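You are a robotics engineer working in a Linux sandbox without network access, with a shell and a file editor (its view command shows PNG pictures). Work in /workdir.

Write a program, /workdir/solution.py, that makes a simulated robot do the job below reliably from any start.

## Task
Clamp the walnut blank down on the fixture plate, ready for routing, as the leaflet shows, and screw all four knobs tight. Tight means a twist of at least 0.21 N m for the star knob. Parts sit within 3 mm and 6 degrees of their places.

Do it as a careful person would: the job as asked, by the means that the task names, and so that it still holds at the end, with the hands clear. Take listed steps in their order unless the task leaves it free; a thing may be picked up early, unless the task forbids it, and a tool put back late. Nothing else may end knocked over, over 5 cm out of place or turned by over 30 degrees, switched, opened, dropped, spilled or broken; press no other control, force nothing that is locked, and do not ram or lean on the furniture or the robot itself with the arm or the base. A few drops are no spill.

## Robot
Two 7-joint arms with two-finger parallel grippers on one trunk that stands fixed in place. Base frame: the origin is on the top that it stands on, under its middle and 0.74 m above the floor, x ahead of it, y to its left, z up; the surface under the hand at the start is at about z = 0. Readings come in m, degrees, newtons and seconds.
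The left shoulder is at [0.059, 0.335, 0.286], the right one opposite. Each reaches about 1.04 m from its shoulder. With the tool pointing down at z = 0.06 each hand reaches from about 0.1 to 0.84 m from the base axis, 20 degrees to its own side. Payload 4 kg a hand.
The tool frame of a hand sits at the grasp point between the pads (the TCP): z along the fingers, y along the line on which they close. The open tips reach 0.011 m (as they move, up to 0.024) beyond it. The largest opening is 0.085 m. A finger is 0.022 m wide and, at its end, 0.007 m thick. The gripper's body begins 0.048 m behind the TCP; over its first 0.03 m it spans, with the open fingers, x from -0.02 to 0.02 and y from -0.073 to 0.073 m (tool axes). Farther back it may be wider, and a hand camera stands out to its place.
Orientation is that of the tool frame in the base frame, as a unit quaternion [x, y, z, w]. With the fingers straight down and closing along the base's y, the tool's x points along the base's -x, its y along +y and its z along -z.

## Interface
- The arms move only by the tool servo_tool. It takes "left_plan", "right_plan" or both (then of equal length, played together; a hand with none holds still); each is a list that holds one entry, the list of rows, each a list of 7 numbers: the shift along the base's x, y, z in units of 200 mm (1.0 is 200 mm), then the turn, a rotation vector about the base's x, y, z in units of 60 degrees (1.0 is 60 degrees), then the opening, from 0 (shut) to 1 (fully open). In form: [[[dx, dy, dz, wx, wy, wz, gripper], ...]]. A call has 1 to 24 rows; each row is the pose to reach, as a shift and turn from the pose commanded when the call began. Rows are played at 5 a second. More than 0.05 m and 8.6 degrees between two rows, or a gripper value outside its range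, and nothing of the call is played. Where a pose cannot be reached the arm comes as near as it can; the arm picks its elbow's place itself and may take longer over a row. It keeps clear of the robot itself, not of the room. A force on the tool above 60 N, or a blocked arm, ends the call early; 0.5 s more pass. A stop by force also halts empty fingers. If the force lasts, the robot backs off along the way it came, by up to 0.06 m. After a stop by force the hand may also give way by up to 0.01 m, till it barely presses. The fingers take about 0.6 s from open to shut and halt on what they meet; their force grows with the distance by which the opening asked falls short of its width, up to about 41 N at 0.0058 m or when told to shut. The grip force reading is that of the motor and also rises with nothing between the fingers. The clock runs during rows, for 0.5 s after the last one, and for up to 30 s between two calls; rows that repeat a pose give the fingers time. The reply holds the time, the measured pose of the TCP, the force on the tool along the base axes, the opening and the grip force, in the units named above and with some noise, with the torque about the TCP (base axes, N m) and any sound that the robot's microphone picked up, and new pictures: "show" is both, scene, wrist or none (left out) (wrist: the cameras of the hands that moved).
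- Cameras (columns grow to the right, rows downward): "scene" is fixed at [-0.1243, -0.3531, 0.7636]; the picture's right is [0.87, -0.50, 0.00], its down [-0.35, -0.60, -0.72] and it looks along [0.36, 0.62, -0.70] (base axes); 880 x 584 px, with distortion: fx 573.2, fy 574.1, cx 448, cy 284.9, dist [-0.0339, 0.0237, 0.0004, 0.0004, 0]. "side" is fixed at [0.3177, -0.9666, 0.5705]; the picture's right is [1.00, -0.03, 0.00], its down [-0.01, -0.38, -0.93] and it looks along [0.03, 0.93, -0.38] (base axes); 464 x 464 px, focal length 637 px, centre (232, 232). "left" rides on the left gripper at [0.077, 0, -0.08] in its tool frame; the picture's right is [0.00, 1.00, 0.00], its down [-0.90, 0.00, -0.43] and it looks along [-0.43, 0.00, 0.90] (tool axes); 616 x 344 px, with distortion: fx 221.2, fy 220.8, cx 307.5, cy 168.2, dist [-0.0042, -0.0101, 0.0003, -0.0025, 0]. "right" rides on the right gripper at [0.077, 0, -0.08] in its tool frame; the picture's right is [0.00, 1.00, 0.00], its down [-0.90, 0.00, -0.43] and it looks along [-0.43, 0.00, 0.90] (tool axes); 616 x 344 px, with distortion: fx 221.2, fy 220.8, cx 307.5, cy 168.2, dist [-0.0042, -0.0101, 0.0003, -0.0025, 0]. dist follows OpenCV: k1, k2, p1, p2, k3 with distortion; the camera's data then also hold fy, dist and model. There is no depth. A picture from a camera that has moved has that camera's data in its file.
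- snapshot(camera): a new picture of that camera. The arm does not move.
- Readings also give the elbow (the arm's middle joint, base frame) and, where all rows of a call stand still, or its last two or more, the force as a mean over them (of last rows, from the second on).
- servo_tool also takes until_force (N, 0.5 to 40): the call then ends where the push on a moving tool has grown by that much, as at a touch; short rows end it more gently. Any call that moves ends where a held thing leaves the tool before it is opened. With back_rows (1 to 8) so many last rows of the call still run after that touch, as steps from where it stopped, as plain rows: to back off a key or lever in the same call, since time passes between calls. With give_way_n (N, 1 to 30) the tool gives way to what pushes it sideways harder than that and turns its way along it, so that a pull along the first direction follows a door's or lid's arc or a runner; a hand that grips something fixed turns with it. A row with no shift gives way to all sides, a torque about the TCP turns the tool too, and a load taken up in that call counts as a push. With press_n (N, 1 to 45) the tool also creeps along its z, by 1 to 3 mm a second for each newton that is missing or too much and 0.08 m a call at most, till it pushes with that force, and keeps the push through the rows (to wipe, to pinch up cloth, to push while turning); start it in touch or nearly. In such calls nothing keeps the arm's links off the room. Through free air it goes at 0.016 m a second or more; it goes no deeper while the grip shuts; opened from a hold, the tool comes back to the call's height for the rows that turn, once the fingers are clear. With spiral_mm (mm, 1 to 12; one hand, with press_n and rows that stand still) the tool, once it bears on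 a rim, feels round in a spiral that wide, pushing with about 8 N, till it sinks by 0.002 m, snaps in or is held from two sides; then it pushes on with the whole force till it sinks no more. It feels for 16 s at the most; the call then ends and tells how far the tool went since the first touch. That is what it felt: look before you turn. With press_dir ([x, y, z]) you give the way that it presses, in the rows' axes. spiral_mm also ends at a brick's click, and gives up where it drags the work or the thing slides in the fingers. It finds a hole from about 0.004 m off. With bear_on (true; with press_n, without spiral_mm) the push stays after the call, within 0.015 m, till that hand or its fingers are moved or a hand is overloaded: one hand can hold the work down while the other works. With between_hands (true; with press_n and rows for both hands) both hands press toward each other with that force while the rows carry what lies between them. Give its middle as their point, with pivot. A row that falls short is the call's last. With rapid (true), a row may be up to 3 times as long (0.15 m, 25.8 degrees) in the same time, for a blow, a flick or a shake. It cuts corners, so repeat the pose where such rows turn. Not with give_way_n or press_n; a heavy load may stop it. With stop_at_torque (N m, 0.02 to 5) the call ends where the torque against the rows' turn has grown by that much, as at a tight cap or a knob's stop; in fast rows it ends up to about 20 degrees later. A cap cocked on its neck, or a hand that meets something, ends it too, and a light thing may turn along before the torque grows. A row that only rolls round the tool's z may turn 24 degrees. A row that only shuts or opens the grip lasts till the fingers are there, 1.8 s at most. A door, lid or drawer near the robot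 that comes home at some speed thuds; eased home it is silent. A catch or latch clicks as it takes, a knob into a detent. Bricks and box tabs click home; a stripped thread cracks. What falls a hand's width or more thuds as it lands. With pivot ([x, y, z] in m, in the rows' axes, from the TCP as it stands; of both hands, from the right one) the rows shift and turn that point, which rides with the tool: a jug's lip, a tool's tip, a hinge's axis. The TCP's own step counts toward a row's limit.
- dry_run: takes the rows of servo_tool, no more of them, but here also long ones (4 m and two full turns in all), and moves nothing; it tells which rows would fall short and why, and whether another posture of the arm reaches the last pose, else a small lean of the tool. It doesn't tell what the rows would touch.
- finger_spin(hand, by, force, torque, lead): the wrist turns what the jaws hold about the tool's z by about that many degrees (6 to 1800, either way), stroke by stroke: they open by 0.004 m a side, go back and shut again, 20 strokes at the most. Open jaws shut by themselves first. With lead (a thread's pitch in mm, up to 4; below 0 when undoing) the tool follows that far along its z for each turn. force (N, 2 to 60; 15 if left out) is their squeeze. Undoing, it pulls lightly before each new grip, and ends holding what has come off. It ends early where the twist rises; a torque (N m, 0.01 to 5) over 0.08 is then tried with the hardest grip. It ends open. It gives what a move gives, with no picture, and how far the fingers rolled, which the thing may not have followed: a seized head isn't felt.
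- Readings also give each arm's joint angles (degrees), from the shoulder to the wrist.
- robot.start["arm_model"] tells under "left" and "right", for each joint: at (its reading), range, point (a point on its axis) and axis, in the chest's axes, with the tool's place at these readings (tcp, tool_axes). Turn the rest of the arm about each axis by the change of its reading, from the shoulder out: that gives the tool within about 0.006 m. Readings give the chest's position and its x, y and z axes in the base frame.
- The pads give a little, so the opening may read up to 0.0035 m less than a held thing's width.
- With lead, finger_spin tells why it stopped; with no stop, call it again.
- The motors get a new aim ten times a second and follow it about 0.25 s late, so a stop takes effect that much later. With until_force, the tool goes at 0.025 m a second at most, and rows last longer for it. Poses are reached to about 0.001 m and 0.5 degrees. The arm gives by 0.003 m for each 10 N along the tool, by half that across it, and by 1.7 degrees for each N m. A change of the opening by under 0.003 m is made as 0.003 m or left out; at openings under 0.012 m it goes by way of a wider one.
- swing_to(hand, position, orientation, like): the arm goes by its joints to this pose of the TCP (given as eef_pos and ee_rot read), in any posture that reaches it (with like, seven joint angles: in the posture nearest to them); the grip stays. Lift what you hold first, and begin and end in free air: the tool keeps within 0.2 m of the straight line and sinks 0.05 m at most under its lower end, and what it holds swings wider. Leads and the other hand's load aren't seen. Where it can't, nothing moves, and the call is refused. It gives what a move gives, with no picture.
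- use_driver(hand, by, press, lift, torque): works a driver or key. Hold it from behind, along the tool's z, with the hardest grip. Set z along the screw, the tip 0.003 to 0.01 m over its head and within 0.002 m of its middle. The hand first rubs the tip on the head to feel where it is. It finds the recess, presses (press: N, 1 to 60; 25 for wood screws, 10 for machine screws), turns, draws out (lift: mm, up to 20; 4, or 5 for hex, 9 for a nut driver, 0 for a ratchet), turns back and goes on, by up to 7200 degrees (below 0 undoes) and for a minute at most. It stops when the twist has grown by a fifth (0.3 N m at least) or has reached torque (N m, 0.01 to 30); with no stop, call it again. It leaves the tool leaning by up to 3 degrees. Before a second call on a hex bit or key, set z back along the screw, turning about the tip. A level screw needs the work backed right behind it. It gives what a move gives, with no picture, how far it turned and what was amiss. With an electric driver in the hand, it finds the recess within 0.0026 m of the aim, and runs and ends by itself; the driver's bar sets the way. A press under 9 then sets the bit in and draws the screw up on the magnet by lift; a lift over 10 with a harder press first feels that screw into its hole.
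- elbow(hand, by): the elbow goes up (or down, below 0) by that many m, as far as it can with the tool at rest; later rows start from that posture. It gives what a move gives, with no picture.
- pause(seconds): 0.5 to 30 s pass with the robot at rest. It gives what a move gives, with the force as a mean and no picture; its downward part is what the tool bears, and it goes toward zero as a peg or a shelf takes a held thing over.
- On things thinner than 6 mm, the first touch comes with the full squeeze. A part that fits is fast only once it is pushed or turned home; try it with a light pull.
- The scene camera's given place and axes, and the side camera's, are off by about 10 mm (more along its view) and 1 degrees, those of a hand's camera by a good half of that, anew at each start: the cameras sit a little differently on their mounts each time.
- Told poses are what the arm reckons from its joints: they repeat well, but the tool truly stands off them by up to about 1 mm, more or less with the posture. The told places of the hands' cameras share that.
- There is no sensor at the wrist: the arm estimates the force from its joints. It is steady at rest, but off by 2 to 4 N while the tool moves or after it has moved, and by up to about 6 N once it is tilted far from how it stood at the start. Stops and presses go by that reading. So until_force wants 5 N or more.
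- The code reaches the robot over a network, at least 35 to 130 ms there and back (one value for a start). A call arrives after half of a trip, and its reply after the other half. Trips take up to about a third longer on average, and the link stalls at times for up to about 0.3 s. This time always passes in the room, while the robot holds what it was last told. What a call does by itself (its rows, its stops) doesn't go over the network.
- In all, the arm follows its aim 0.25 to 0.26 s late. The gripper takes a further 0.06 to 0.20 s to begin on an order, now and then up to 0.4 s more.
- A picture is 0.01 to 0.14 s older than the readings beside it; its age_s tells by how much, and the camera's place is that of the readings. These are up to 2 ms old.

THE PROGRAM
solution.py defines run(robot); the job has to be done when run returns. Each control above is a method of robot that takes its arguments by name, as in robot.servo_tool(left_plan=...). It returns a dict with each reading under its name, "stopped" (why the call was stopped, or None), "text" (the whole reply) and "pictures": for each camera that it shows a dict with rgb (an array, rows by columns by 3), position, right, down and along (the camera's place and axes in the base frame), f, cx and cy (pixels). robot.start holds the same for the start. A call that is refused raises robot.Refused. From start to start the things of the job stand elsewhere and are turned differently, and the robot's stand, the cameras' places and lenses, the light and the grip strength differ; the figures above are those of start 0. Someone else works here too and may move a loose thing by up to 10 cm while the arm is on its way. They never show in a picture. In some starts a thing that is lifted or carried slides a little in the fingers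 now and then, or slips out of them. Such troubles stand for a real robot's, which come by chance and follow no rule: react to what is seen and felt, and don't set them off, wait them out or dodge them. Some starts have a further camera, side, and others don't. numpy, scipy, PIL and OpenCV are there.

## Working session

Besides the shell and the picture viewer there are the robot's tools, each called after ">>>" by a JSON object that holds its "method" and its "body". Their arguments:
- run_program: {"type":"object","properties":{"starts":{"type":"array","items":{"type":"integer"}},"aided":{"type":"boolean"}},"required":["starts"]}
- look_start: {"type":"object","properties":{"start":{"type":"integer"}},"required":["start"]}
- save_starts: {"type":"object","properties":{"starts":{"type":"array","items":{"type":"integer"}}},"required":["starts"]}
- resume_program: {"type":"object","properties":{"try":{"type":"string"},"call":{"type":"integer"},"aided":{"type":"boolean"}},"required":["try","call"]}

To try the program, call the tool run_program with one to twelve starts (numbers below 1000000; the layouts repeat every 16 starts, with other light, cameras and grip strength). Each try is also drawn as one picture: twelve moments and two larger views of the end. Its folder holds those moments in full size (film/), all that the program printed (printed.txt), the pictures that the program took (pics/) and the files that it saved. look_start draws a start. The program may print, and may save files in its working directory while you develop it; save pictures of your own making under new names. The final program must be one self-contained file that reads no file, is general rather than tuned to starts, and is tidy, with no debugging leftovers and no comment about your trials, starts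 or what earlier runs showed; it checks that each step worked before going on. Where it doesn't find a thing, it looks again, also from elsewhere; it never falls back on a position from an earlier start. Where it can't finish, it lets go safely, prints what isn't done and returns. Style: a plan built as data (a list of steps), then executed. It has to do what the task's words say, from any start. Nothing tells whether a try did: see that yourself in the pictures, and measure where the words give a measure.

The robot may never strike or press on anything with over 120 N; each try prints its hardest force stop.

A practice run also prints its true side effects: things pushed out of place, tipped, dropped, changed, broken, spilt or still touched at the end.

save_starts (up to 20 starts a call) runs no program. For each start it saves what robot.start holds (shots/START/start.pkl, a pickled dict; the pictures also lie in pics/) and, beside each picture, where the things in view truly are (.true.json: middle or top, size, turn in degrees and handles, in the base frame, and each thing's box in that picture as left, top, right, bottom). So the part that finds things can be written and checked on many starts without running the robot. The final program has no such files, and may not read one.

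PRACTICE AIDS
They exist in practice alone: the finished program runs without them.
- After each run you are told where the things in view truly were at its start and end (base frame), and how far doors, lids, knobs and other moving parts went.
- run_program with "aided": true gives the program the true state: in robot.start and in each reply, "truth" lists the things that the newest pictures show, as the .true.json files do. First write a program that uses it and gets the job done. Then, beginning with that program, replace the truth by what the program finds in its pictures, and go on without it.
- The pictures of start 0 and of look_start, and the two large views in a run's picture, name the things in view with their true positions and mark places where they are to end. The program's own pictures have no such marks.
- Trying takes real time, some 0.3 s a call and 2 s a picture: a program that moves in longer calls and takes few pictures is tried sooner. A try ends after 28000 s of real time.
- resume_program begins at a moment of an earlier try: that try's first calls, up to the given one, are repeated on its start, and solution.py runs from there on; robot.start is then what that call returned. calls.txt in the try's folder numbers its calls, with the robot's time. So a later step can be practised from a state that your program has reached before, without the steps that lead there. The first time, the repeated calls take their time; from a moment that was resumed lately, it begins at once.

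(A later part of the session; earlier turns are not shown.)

View /workdir/v/b.png

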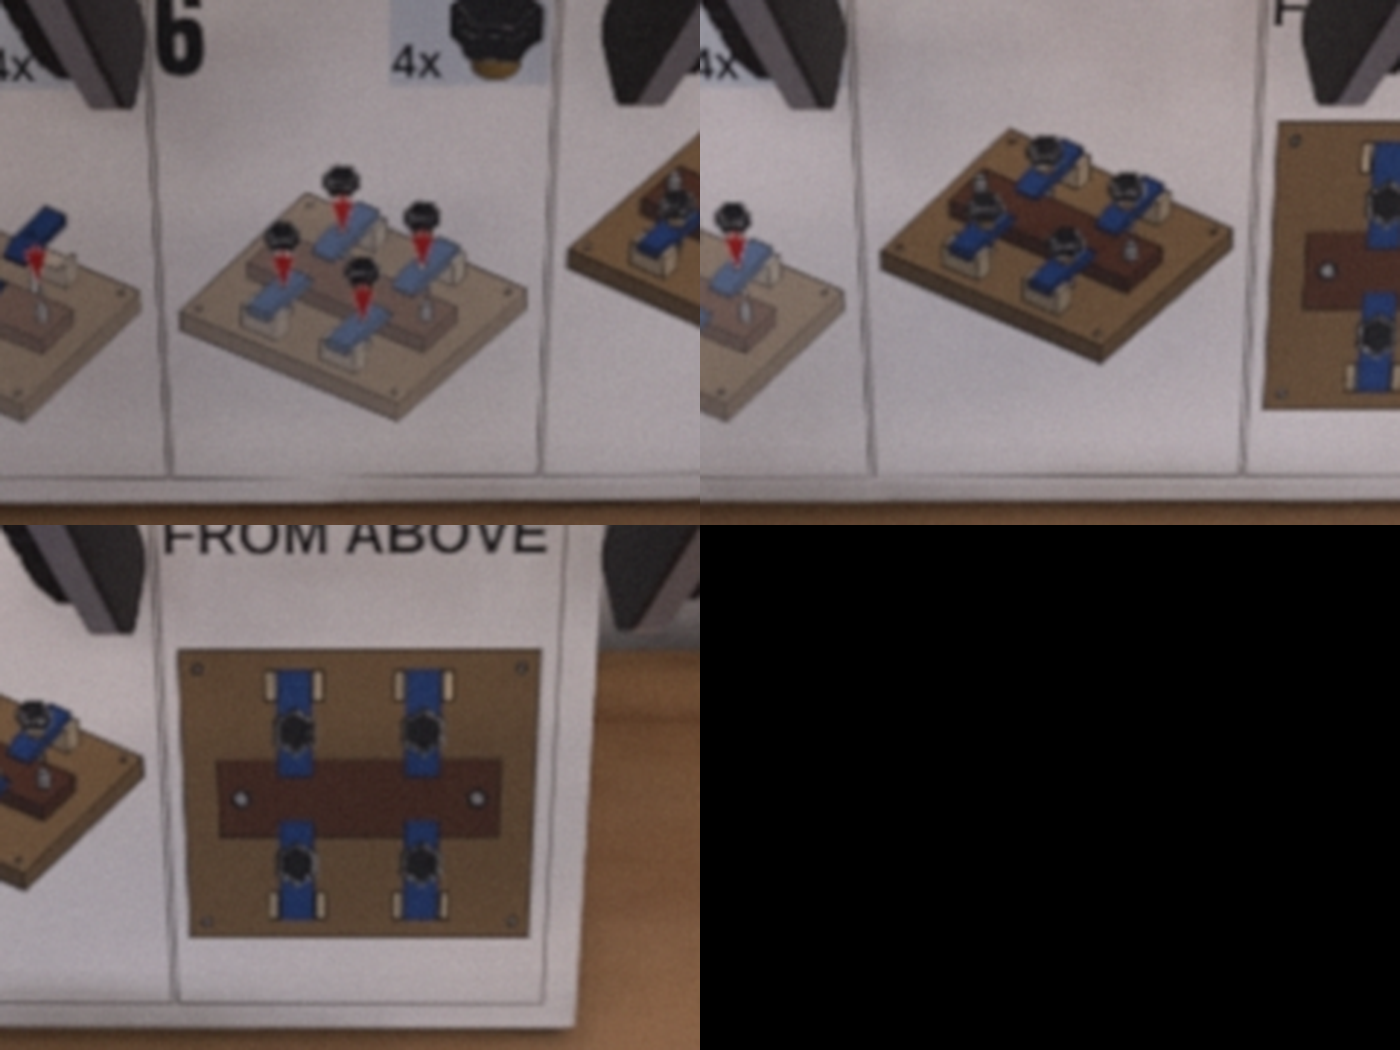

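View /workdir/v/a.png

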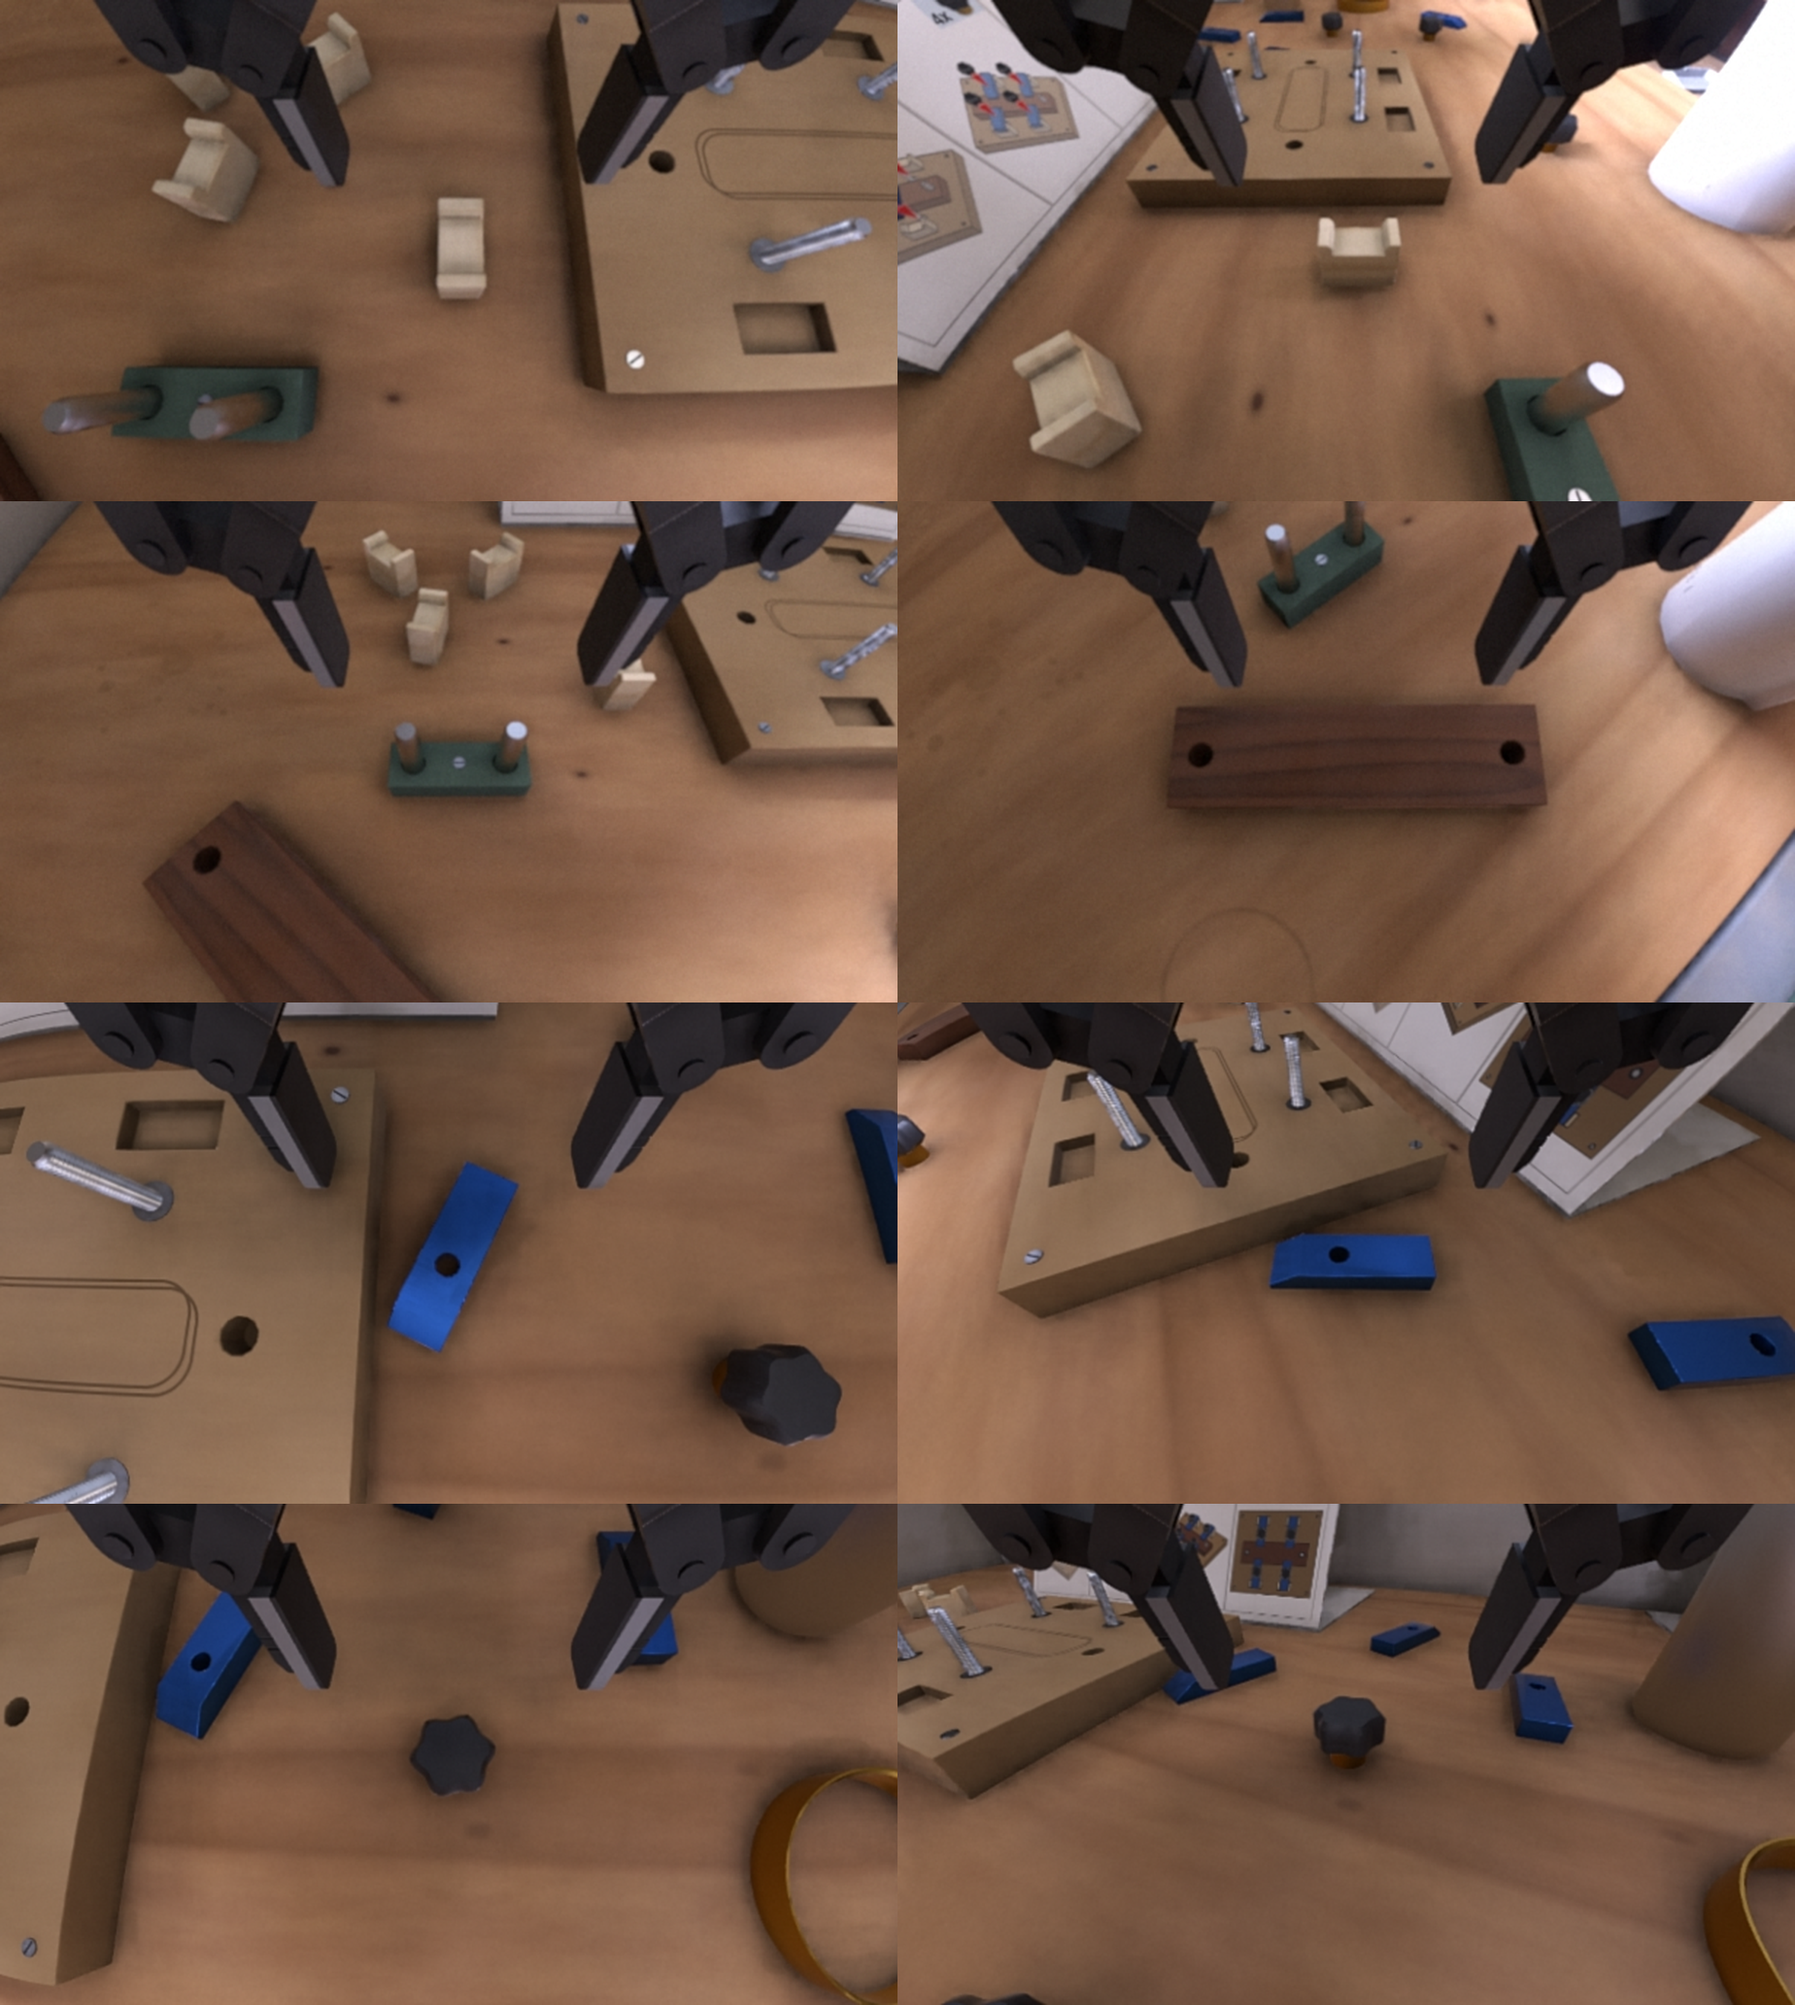

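```bash
cd /workdir; cat > geo0.py <<'E'
import pickle,numpy as np,cv2
from scipy.spatial.transform import Rotation as R
log=pickle.load(open('runs/005_start0/log.pkl','rb'))
def cam(e):
    p=list(e['pictures'].values())[0]
    return p
def proj(p,X,Rc=None,c=None):
    if Rc is None: Rc=np.array([p['right'],p['down'],p['along']]).T; c=p['position']
    Y=(X-c)@Rc
    x=Y[...,0]/Y[...,2];y=Y[...,1]/Y[...,2]
    k1,k2,p1,p2,k3=p['dist'];r2=x*x+y*y
    d=1+k1*r2+k2*r2*r2
    return np.stack([p['f']*(x*d+2*p1*x*y+p2*(r2+2*x*x))+p['cx'],p['fy']*(y*d+p1*(r2+2*y*y)+2*p2*x*y)+p['cy']],-1)
if __name__=='__main__':
    ims=[]
    for i in (3,4,5,6,7,8):
        p=cam(log[i])
        u,v=np.meshgrid(np.arange(600),np.arange(600))
        X=np.stack([0.525-v*0.0005,0.38-u*0.0005,0*u+0.022],-1)
        uv=proj(p,X).astype(np.float32)
        ims.append(cv2.remap(p['rgb'],uv[...,0],uv[...,1],cv2.INTER_CUBIC)[...,::-1])
    cv2.imwrite('v/a.png',np.vstack([np.hstack(ims[:3]),np.hstack(ims[3:])]))
    for i in (3,5,14):
        e=log[i];p=cam(e);h=e['hand'];Rt=R.from_quat(e[h+'_ee_rot']).as_matrix()
        print(Rt.T@(p['position']-e[h+'_eef_pos']), Rt.T@np.array([p['right'],p['down'],p['along']]).T, p['age_s'],p['dist'])
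E
python3 geo0.py
```

```text
[ 0.07559893 -0.00077079 -0.07989786] [[ 4.00004000e-04 -9.02600516e-01 -4.30401729e-01]
 [ 1.00000400e+00 -2.16397418e-04  1.37120864e-03]
 [-1.30000800e-03 -4.30398967e-01  9.02603458e-01]] 0.027 [-0.0042 -0.0101  0.0003 -0.0025  0.    ]
[ 0.07735079 -0.00105732 -0.07969433] [[-6.66462551e-04 -9.02344929e-01 -4.31014414e-01]
 [ 1.00000246e+00 -3.29536989e-04 -8.44931681e-04]
 [ 5.33141583e-04 -4.31013655e-01  9.02347162e-01]] 0.02 [-0.0042 -0.0101  0.0003 -0.0025  0.    ]
[ 0.07653894  0.00028174 -0.08047677] [[-9.15298820e-04 -9.02667014e-01 -4.30401625e-01]
 [ 1.00000714e+00 -8.23681832e-04 -6.31014654e-04]
 [ 2.10281242e-04 -4.30434667e-01  9.02567728e-01]] 0.029 [-0.0042 -0.0101  0.0003 -0.0025  0.    ]
```

View /workdir/v/a.png

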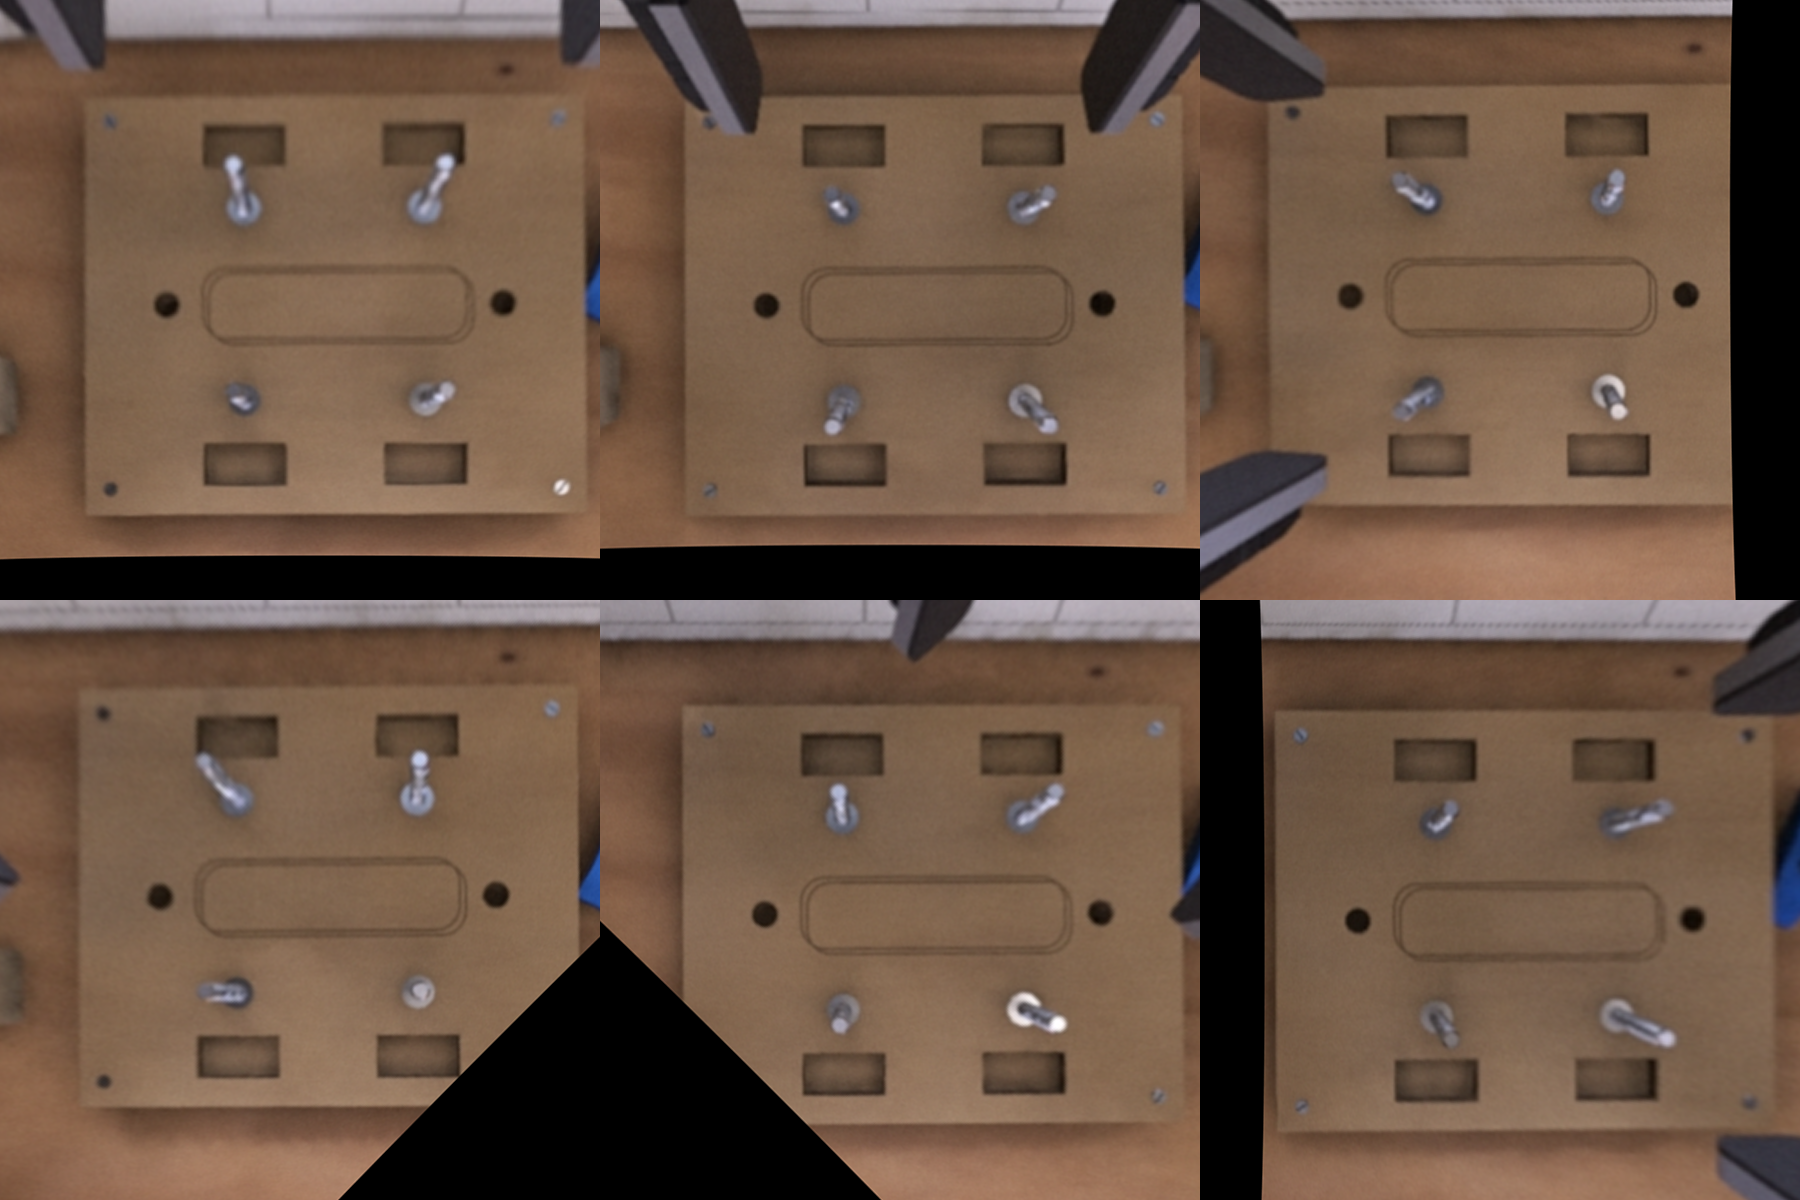

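```bash
cd /workdir; cat > geo1.py <<'E'
from geo0 import *
from scipy.optimize import least_squares
def rect(cx,cy,hx,hy,z,n,m=0.002):
    P=[];N=[]
    for s in(-1,1):
        for t in np.linspace(-1,1,n): P.append([cx+s*hx,cy+t*(hy-m),z]);N.append([s,0,0])
        for t in np.linspace(-1,1,n): P.append([cx+t*(hx-m),cy+s*hy,z]);N.append([0,s,0])
    return P,N
def circ(cx,cy,r,z,n):
    a=np.arange(n)*2*np.pi/n
    return [[cx+r*np.cos(t),cy+r*np.sin(t),z] for t in a],[[np.cos(t),np.sin(t),0] for t in a]
def model(g):
    top,hx,hy,px,py,phx,phy,hyy,hr=g
    P=[];N=[];pol=[]
    def add(a,p): P.extend(a[0]);N.extend(a[1]);pol.extend([p]*len(a[0]))
    add(rect(0,0,hx,hy,top,20),0)
    for i in(-1,1):
        for j in(-1,1): add(rect(i*px,j*py,phx,phy,top,6),1)
        add(circ(0,i*hyy,hr,top,16),1)
    return np.array(P),np.array(N,float),np.array(pol)
def campose(p,d):
    Rc=np.array([p['right'],p['down'],p['along']]).T; Rc=R.from_matrix(Rc).as_matrix()
    return Rc@R.from_rotvec(d[3:]).as_matrix(), p['position']+Rc@d[:3]
def search(img,uv,n,pol,rng):
    s=np.arange(-rng-1,rng+1.01,0.5); t=np.stack([-n[:,1],n[:,0]],1)
    prof=0
    for k in(-1,0,1):
        q=(uv[:,None]+s[None,:,None]*n[:,None]+k*t[:,None]).astype(np.float32)
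        prof=prof+cv2.remap(img,q[...,0],q[...,1],cv2.INTER_CUBIC)/3
    g=prof[:,2:]-prof[:,:-2]
    m=np.where(pol[:,None]==0,np.linalg.norm(g,axis=2),g.sum(2)/1.73*pol[:,None])
    k=np.argmax(m[:,1:-1],1)+1;i=np.arange(len(k))
    a,b,c=m[i,k-1],m[i,k],m[i,k+1]
    ok=(b>=a)&(b>=c)&(b>4)&(uv[:,0]>4)&(uv[:,0]<611)&(uv[:,1]>4)&(uv[:,1]<339)
    return s[k+1]+0.25*(a-c)/np.minimum(a-2*b+c,-1e-6),ok
views=[3,4,5,6,7,8,9,10,11]
imgs={i:cv2.GaussianBlur(cam(log[i])['rgb'].astype(np.float32),(0,0),0.7) for i in views}
x=np.r_[0.372,0.2135,0.005, np.zeros(6), 0.022,.105,.125,.08,.045,.0105,.0205,.084,.0065,np.zeros(6*len(views))]
def pts(x,k):
    P,N,pol=model(x[9:18]);Rz=R.from_euler('z',x[2]).as_matrix()
    W=P@Rz.T+[x[0],x[1],0];p=cam(log[views[k]])
    Rc,c=campose(p,x[3:9]); e=x[18+6*k:24+6*k]
    Rc=R.from_rotvec(e[3:]).as_matrix()@Rc;c=c+e[:3]
    uv=proj(p,W,Rc,c);T=np.cross(N,[0,0,1])@Rz.T
    t=proj(p,W+T*1e-4,Rc,c)-uv;n=np.stack([t[:,1],-t[:,0]],1);n/=np.linalg.norm(n,axis=1)[:,None]
    n*=np.sign(((proj(p,W+N@Rz.T*1e-4,Rc,c)-uv)*n).sum(1))[:,None]
    front=((W-c)@Rc)[:,2]>0.03
    return uv,n,pol,front
for rng in(10,8,5,3,2,2,1.5):
    obs=[]
    for k,i in enumerate(views):
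        uv,n,pol,fr=pts(x,k);d,ok=search(imgs[i],uv,n,pol,rng);obs.append((uv+n*d[:,None],n,ok&fr))
    def res(x):
        r=[((pts(x,k)[0]-o[0])*o[1]).sum(1)[o[2]] for k,o in enumerate(obs)]
        r=np.concatenate(r); sc=max(0.3,rng/5); r=np.sign(r)*np.sqrt(np.log1p((r/sc)**2))
        pri=(x[18:].reshape(-1,6)/([0.0005]*3+[0.002]*3)).ravel()
        return np.r_[r,pri,x[3:9]/([.005]*3+[.01]*3),(x[9:18]-[0.022,.105,.125,.08,.045,.0105,.0205,.084,.0065])/(0.0002 if rng>4 else 0.005)]
    x=least_squares(res,x,x_scale=0.001,max_nfev=12).x
    r=np.concatenate([((pts(x,k)[0]-o[0])*o[1]).sum(1)[o[2]] for k,o in enumerate(obs)])
    print(rng,np.median(abs(r)),len(r))
np.set_printoptions(precision=2,suppress=True)
print('plate',x[:3]*1000,'he',x[3:6]*1000,np.degrees(x[6:9]));print('geom',x[9:18]*1000)
print(x[18:].reshape(-1,6)*([1000]*3+[57.3]*3))
pickle.dump(x,open('x1.pkl','wb'))
E
time python3 geo1.py
```

```text
10 0.1883072150931061 1583
8 0.1383360474917579 1636
5 0.12445132723953278 1632
3 0.11462170243274405 1627
2 0.11065211905202157 1611
2 0.10946577812629768 1613
1.5 0.10898126205396202 1603
plate [371.23 219.56   0.09] he [ 5.64 -3.03 -2.57] [-0.46  0.08  0.31]
geom [ 24.04 104.62 124.72  79.85  44.91  10.63  20.63  83.91   6.13]
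[[-0.06  0.07  0.02  0.08 -0.04 -0.01]
 [ 0.25  0.19 -0.02  0.03  0.09 -0.01]
 [-0.02 -0.18  0.02  0.06  0.01 -0.04]
 [ 0.01 -0.04 -0.17  0.1  -0.02 -0.02]
 [-0.01 -0.03  0.1   0.03  0.02 -0.02]
 [-0.09  0.11  0.16 -0.01  0.02  0.02]
 [ 0.12 -0.02  0.11  0.    0.07  0.01]
 [-0.02 -0.03 -0.16 -0.06  0.08 -0.02]
 [-0.17 -0.08 -0.06 -0.02  0.07  0.04]]
real	0m18.558s
user	0m22.908s
sys	0m0.124s
```

```bash
cd /workdir; sed -e 's/^views=.*/views=[14,15,16,17]/' -e 's/^x=np.r_.*/x=np.r_[0.37123,0.21956,0.0001,np.zeros(6),0.024,.105,.125,.08,.045,.0106,.0206,.084,.0062,np.zeros(24)]/' -e "s/x1.pkl/x2.pkl/" -e 's/for rng in(10,8,5/for rng in(16,14,12,10,8,5/' -e 's/(x\[9:18\]-\[0.022,.105,.125,.08,.045,.0105,.0205,.084,.0065\])\/(0.0002 if rng>4 else 0.005)/(x[9:18]-[0.024,.1047,.1248,.08,.045,.0106,.0206,.084,.0062])\/0.00002,(x[:3]-[0.37123,0.21956,0.0001])\/[.0005,.0005,.002]/' geo1.py > geo2.py; python3 geo2.py | tail -7
cat > geo3.py <<'E'
from geo0 import *
HE={'left':pickle.load(open('x1.pkl','rb'))[3:9],'right':pickle.load(open('x2.pkl','rb'))[3:9]}
def campose(i):
    p=cam(log[i]);d=HE[log[i]['hand']]
    Rc=np.array([p['right'],p['down'],p['along']]).T; Rc=R.from_matrix(Rc).as_matrix()
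    return p,Rc@R.from_rotvec(d[3:]).as_matrix(), p['position']+Rc@d[:3]
def rectify(i,o,a,b,half=0.045,n=540,gain=1.5):
    p,Rc,c=campose(i);s=np.linspace(-half,half,n+1)[:-1]+half/n
    X=np.array(o)+s[None,:,None]*np.array(a)-s[:,None,None]*np.array(b)
    uv=proj(p,X,Rc,c).astype(np.float32)
    im=np.clip(cv2.remap(p['rgb'],uv[...,0],uv[...,1],cv2.INTER_CUBIC)[...,::-1]*gain,0,255).astype(np.uint8).copy()
    ov=im.copy()
    for g in np.arange(-0.1,0.101,0.01):
        k=int(round((g+half)/(2*half)*n));col=(0,255,255) if abs(g)<1e-6 else (0,255,0)
        cv2.line(ov,(k,0),(k,n),col);cv2.line(ov,(0,k),(n,k),col)
    return cv2.addWeighted(im,0.7,ov,0.3,0)
def ax(d): return np.array([np.cos(np.radians(d)),np.sin(np.radians(d)),0])
Z=np.array([0,0,1.])
if __name__=='__main__':
    ims=[rectify(11,[0.327,0.412,0],[-1,0,0],Z),rectify(10,[0.327,0.402,0.033],[1,0,0],[0,1,0]),
     rectify(14,[0.402,0.063,0.012],ax(-25),ax(65)),rectify(15,np.array([0.402,0.063,0])-0.012*ax(65),ax(-25),Z),
     rectify(16,[0.352,-0.05,0.027],[1,0,0],[0,1,0]),rectify(17,[0.352,-0.05,0],ax(-70),Z),
     rectify(11,[0.26,0.484,0.03],[-1,0,0],Z),rectify(12,[0.26,0.51,0.018],[0,-1,0],[1,0,0]),
     rectify(9,[0.32323,0.26456,0.05],[-1,0,0],Z)]
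    cv2.imwrite('v/a.png',np.vstack([np.hstack(ims[k:k+3]) for k in(0,3,6)]))
E
python3 geo3.py
```

```text
1.5 0.13703276591600783 414
plate [371.08 219.41  -0.56] he [ 0.78 -2.68  1.11] [-0.64  0.12 -0.27]
geom [ 24.   104.7  124.8   80.    45.    10.62  20.61  84.     6.23]
[[-0.06 -0.14 -0.01 -0.01 -0.02 -0.02]
 [ 0.12 -0.09  0.02 -0.03  0.09  0.1 ]
 [-0.12  0.14  0.19 -0.07 -0.03 -0.06]
 [ 0.21  0.24 -0.05 -0.03 -0.05  0.01]]
```

View /workdir/v/a.png

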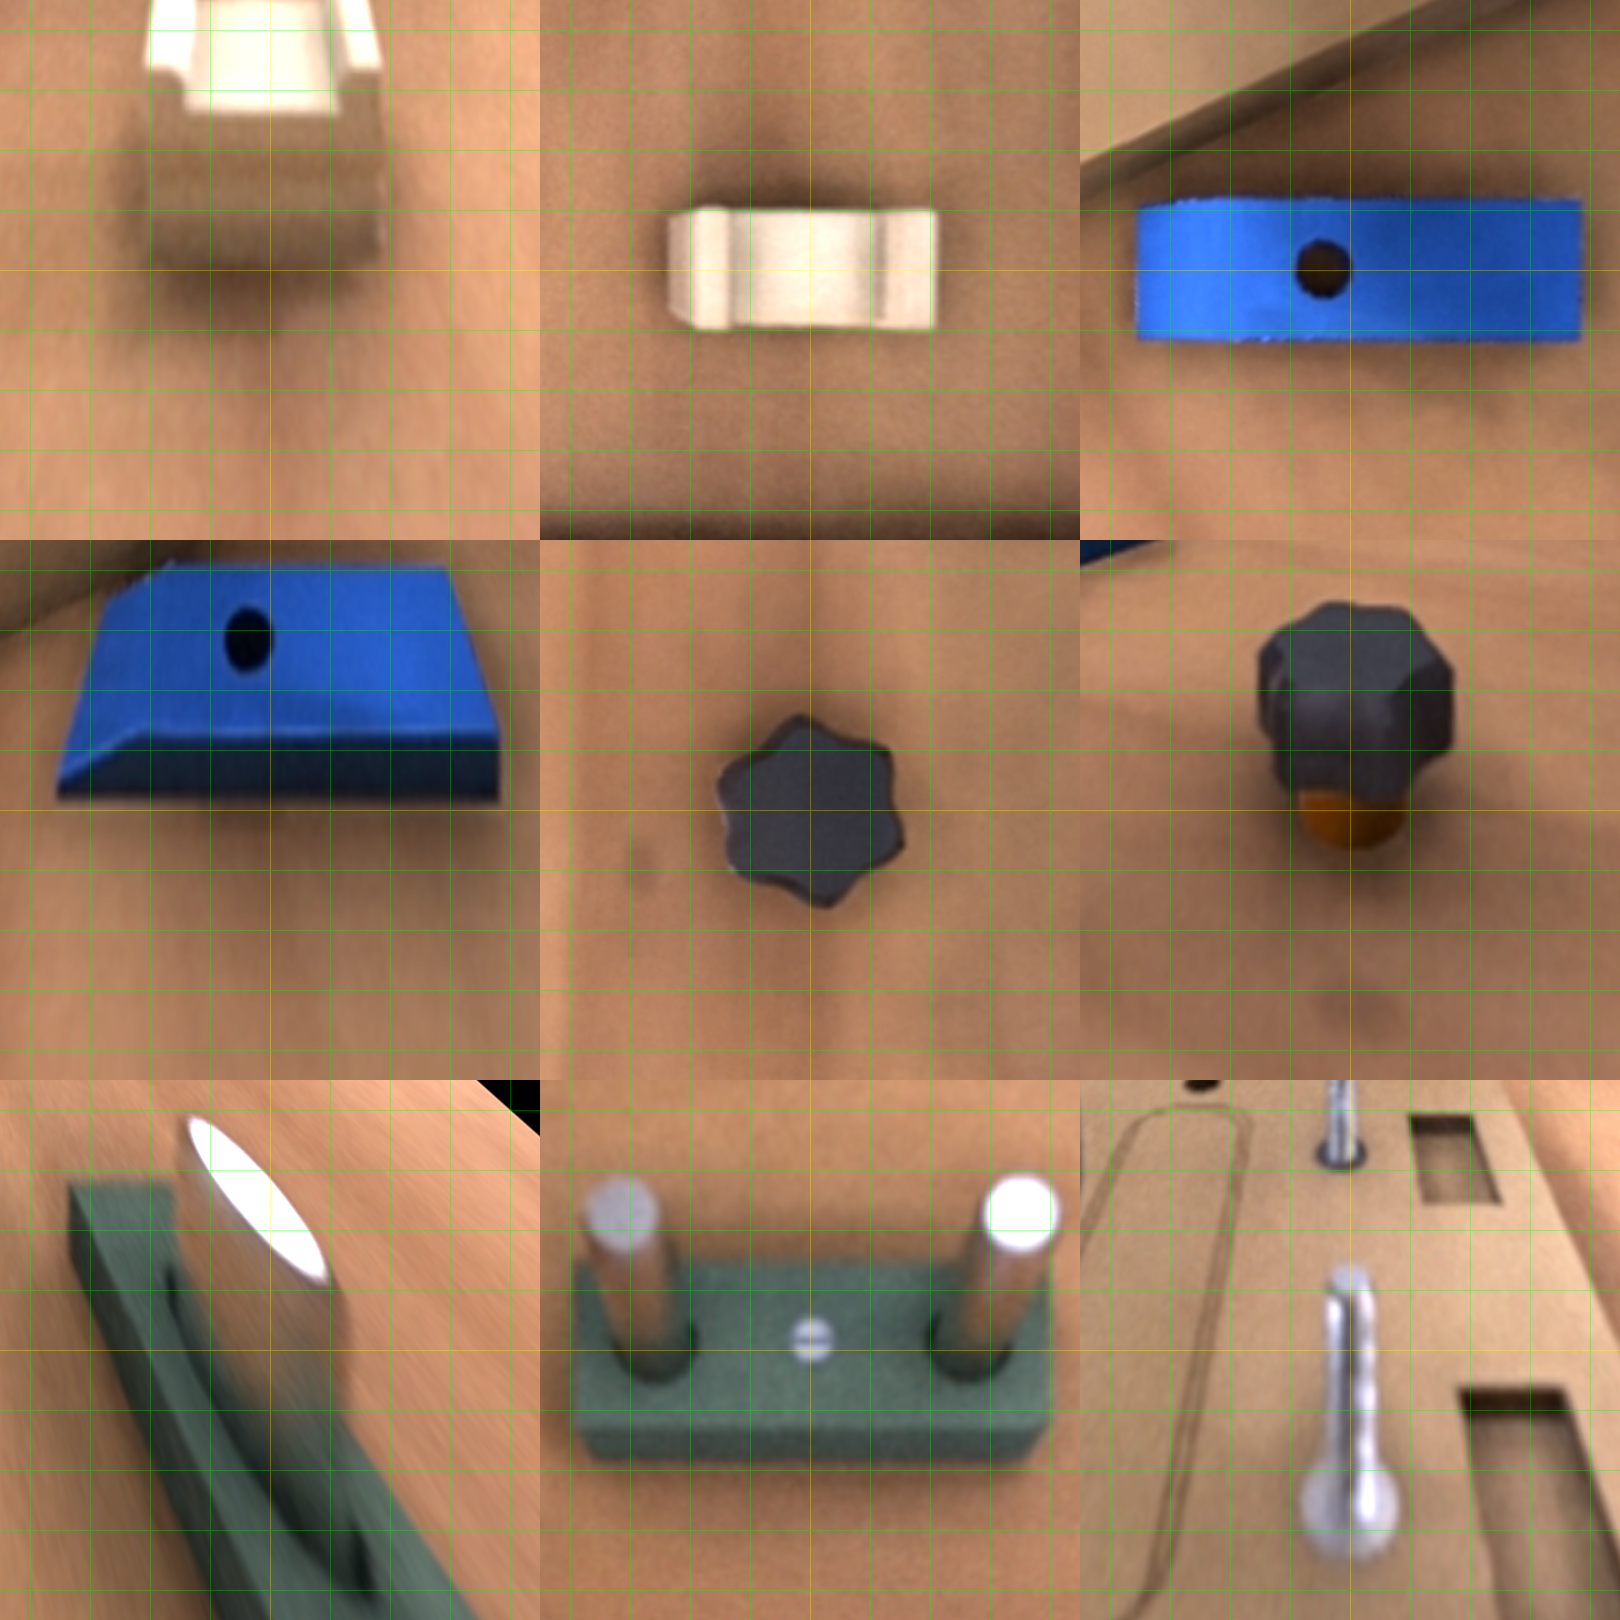

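```bash
cd /workdir; cat > solution.py <<'E'
import numpy as np, pickle
from scipy.spatial.transform import Rotation as R
def run(robot):
    down=R.from_quat([0,1,0,0])
    log=[]
    def ori(yaw,tilt): return R.from_euler('z',yaw,degrees=True)*R.from_euler('y',tilt,degrees=True)*down
    def hold(h,g,show='none'):
        return robot.servo_tool(**{h+'_plan':[[[0,0,0,0,0,0,g]]*3]},show=show)
    def keep(h,r,cam):
        if cam not in r['pictures']: r['pictures']=robot.snapshot(camera=cam)['pictures']
        log.append(dict(hand=h,**{k:v for k,v in r.items() if k!='text'}))
        print(len(log)-1,h,r[h+'_eef_pos'],r[h+'_joint angles'],r[h+'_finger_gap'],r['t'])
    robot.swing_to(hand='left',position=[0.3,0.5,0.3],orientation=[0,1,0,0])
    for yaw,g in ((0,1),(90,1),(90,0.45),(90,0.0)):
        robot.swing_to(hand='right',position=[0.36,-0.3,0.16],orientation=list(ori(yaw,0).as_quat()))
        r=hold('right',g); keep('right',r,'side')
    for g in (1,0.8,0.65,0.5,0.35,0.25,0.13,0):
        r=hold('right',g,'wrist'); keep('right',r,'right')
    print(r['text'])
    hold('right',1)
    robot.swing_to(hand='right',position=[0.2,-0.05,0.2],orientation=list(ori(180,0).as_quat()))
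    r=hold('right',1,'wrist'); keep('right',r,'right')
    robot.swing_to(hand='right',position=[0.1,-0.15,0.18],orientation=list(ori(110,0).as_quat()))
    r=hold('right',1,'wrist'); keep('right',r,'right')
    print(robot.dry_run(right_plan=[[[0,0,-0.4,0,0,0,1],[0,0.3,-0.7,0,0,0,1],[0,0.75,-0.8,0,0,0,1],[3,0,-0.8,0,0,0,1]]]))
    pickle.dump(log,open('log.pkl','wb'))
E
```

```text
(no output)
```

>>> {"method": "run_program", "body": {"starts": [8]}}

```text
start 8: the program ran to its end; ended at 48 s after 27 calls; force stops 0; side effects: none; picture: runs/006_start8/film.png
truly, at the start (base frame, m): locating pin middle [0.21, 0.286, 0.029], turned -90.0 degrees; locating pin middle [0.21, 0.234, 0.029], turned -90.0 degrees; walnut blank middle [0.391, 0.299, 0.01], turned -7.0 degrees; heel block middle [0.391, 0.187, 0.017], turned 172.0 degrees; strap clamp middle [0.094, -0.124, 0.006], turned 162.0 degrees; heel block middle [0.198, 0.365, 0.017], turned 72.0 degrees; strap clamp middle [0.497, -0.258, 0.006], turned -56.0 degrees; heel block middle [0.136, 0.221, 0.017], turned -52.0 degrees; strap clamp middle [0.206, -0.18, 0.006], turned 85.0 degrees; heel block middle [0.366, 0.135, 0.017], turned -42.0 degrees; strap clamp middle [0.148, -0.266, 0.006], turned -162.0 degrees; star knob middle [0.222, -0.37, 0.014], turned 157.0 degrees; star knob middle [0.413, -0.273, 0.014], turned 8.0 degrees; star knob middle [0.241, -0.234, 0.014], turned 38.0 degrees; star knob middle [0.365, -0.341, 0.014], turned -102.0 degrees; fixture leaflet middle [0.561, 0.02, 0.133], turned -88.0 degrees
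truly, at the end (base frame, m): locating pin middle [0.21, 0.286, 0.029], turned -90.0 degrees; locating pin middle [0.21, 0.234, 0.029], turned -90.0 degrees; walnut blank middle [0.391, 0.299, 0.01], turned -7.0 degrees; heel block middle [0.391, 0.187, 0.017], turned 172.0 degrees; strap clamp middle [0.094, -0.124, 0.006], turned 162.0 degrees; heel block middle [0.198, 0.365, 0.017], turned 72.0 degrees; strap clamp middle [0.497, -0.258, 0.006], turned -56.0 degrees; heel block middle [0.136, 0.221, 0.017], turned -52.0 degrees; strap clamp middle [0.206, -0.18, 0.006], turned 85.0 degrees; heel block middle [0.366, 0.135, 0.017], turned -42.0 degrees; strap clamp middle [0.148, -0.266, 0.006], turned -162.0 degrees; star knob middle [0.222, -0.37, 0.014], turned 157.0 degrees; star knob middle [0.413, -0.273, 0.014], turned 8.0 degrees; star knob middle [0.241, -0.234, 0.014], turned 38.0 degrees; star knob middle [0.365, -0.341, 0.014], turned -102.0 degrees; plain hoop middle [0.25, -0.478, 0.008], turned -90.0 degrees
, 75.9, -29.7] 0.0853 20.8
2 right [0.36, -0.3001, 0.1605] [-118.5, -50.0, -80.2, 123.3, -51.1, 75.9, -29.7] 0.0384 23.4
3 right [0.36, -0.3001, 0.1604] [-118.5, -50.0, -80.2, 123.3, -51.1, 75.9, -29.7] 0.0 25.8
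4 right [0.36, -0.3001, 0.1603] [-118.5, -50.0, -80.2, 123.3, -51.1, 75.9, -29.7] 0.0853 27.7
5 right [0.36, -0.3001, 0.1603] [-118.5, -50.0, -80.2, 123.3, -51.1, 75.9, -29.7] 0.0683 29.1
6 right [0.36, -0.3001, 0.1603] [-118.5, -50.0, -80.2, 123.3, -51.1, 75.9, -29.7] 0.0551 30.5
7 right [0.3599, -0.3001, 0.1602] [-118.5, -50.0, -80.2, 123.3, -51.1, 75.9, -29.7] 0.0425 31.9
8 right [0.3599, -0.3001, 0.1602] [-118.5, -50.1, -80.2, 123.3, -51.1, 75.9, -29.7] 0.0303 33.4
9 right [0.3599, -0.3001, 0.1602] [-118.5, -50.1, -80.2, 123.3, -51.1, 75.9, -29.7] 0.0211 35.0
10 right [0.3599, -0.3001, 0.1602] [-118.5, -50.1, -80.2, 123.3, -51.1, 75.9, -29.7] 0.0112 36.4
11 right [0.3599, -0.3001, 0.1601] [-118.5, -50.1, -80.2, 123.3, -51.1, 75.9, -29.7] 0.0 37.8
t: 37.8
left_eef_pos: [0.2949, 0.4924, 0.3413]
left_ee_rot: [-0.023, 0.998, 0.02, 0.055]
left_ft_force: [0.1, -0.9, -1.6]
left_mean force: [0.07, -0.86, -1.54]
left_wrist_torque: [0.01, -0.08, 0.11]
left_finger_gap: 0.0853
left_finger_force: 0.1
left_joint angles: [74.3, -45.7, 50.9, 109.2, 39.5, 96.7, 152.3]
left_elbow: [-0.0129, 0.6189, 0.5829]
right_eef_pos: [0.3599, -0.3001, 0.1601]
right_ee_rot: [-0.706, 0.708, 0.001, 0.0]
right_ft_force: [-1.5, -0.5, -0.6]
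right_mean force: [-1.47, -0.45, -0.56]
right_wrist_torque: [-0.05, -0.04, -0.16]
right_finger_gap: 0.0
right_finger_force: 17.6
right_joint angles: [-118.5, -50.1, -80.2, 123.3, -51.1, 75.9, -29.7]
right_elbow: [0.2071, -0.0381, 0.551]
right joints allow a turn about the tool's z of: [170.0, -260.0]
chest position: [0.0, -0.0, 0.2858]
chest axes: [[1.0, 0.0, 0.0], [0.0, 1.0, 0.0], [0.0, 0.0, 1.0]]
hardest press of base, trunk or arm so far: 39 N
stops so far: 1
12 right [0.2003, -0.0498, 0.2002] [-62.6, -21.9, -105.5, 117.3, -24.8, 59.1, -30.8] 0.0853 44.0
13 right [0.0997, -0.1505, 0.1803] [-31.8, -44.9, -58.0, 137.9, -38.4, 74.1, -74.3] 0.0853 48.2
{'stopped': None, 'text': 'right hand would fall short: row 1, 2, 3 (row 1: joint 4 at its end (1 is at the shoulder); short by 0.02 m and 0.0 degrees; another posture of the arm reaches the last pose)', 'right hand would fall short': 'row 1, 2, 3 (row 1: joint 4 at its end (1 is at the shoulder); short by 0.02 m and 0.0 degrees; another posture of the arm reaches the last pose)', 'pictures': {}}
```

```bash
cd /workdir; head -3 runs/006_start8/printed.txt; head -5 runs/006_start8/calls.txt; python3 - <<'E'
import pickle
from PIL import Image
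log=pickle.load(open('runs/006_start8/log.pkl','rb'))
M=Image.new('RGB',(1848,928+344+344))
for k in range(2):
    M.paste(Image.fromarray(log[k]['pictures']['side']['rgb']).resize((928,928),Image.LANCZOS),(k*924,0))
for k,i in enumerate((4,6,9,11,12,13)):
    M.paste(Image.fromarray(log[i]['pictures']['right']['rgb']),((k%3)*616,928+(k//3)*344))
M.save('v/a.png')
E
```

```text
0 right [0.36, -0.3001, 0.1598] [-46.3, 27.3, -69.1, 123.2, 33.0, 51.6, 137.3] 0.0853 10.4
1 right [0.3601, -0.3001, 0.1605] [-118.5, -50.0, -80.2, 123.3, -51.1, 75.9, -29.7] 0.0853 20.8
2 right [0.36, -0.3001, 0.1605] [-118.5, -50.0, -80.2, 123.3, -51.1, 75.9, -29.7] 0.0384 23.4
1 5.5 s swing_to
2 9.2 s swing_to
3 10.4 s servo_tool
4 10.4 s snapshot
5 19.6 s swing_to
```

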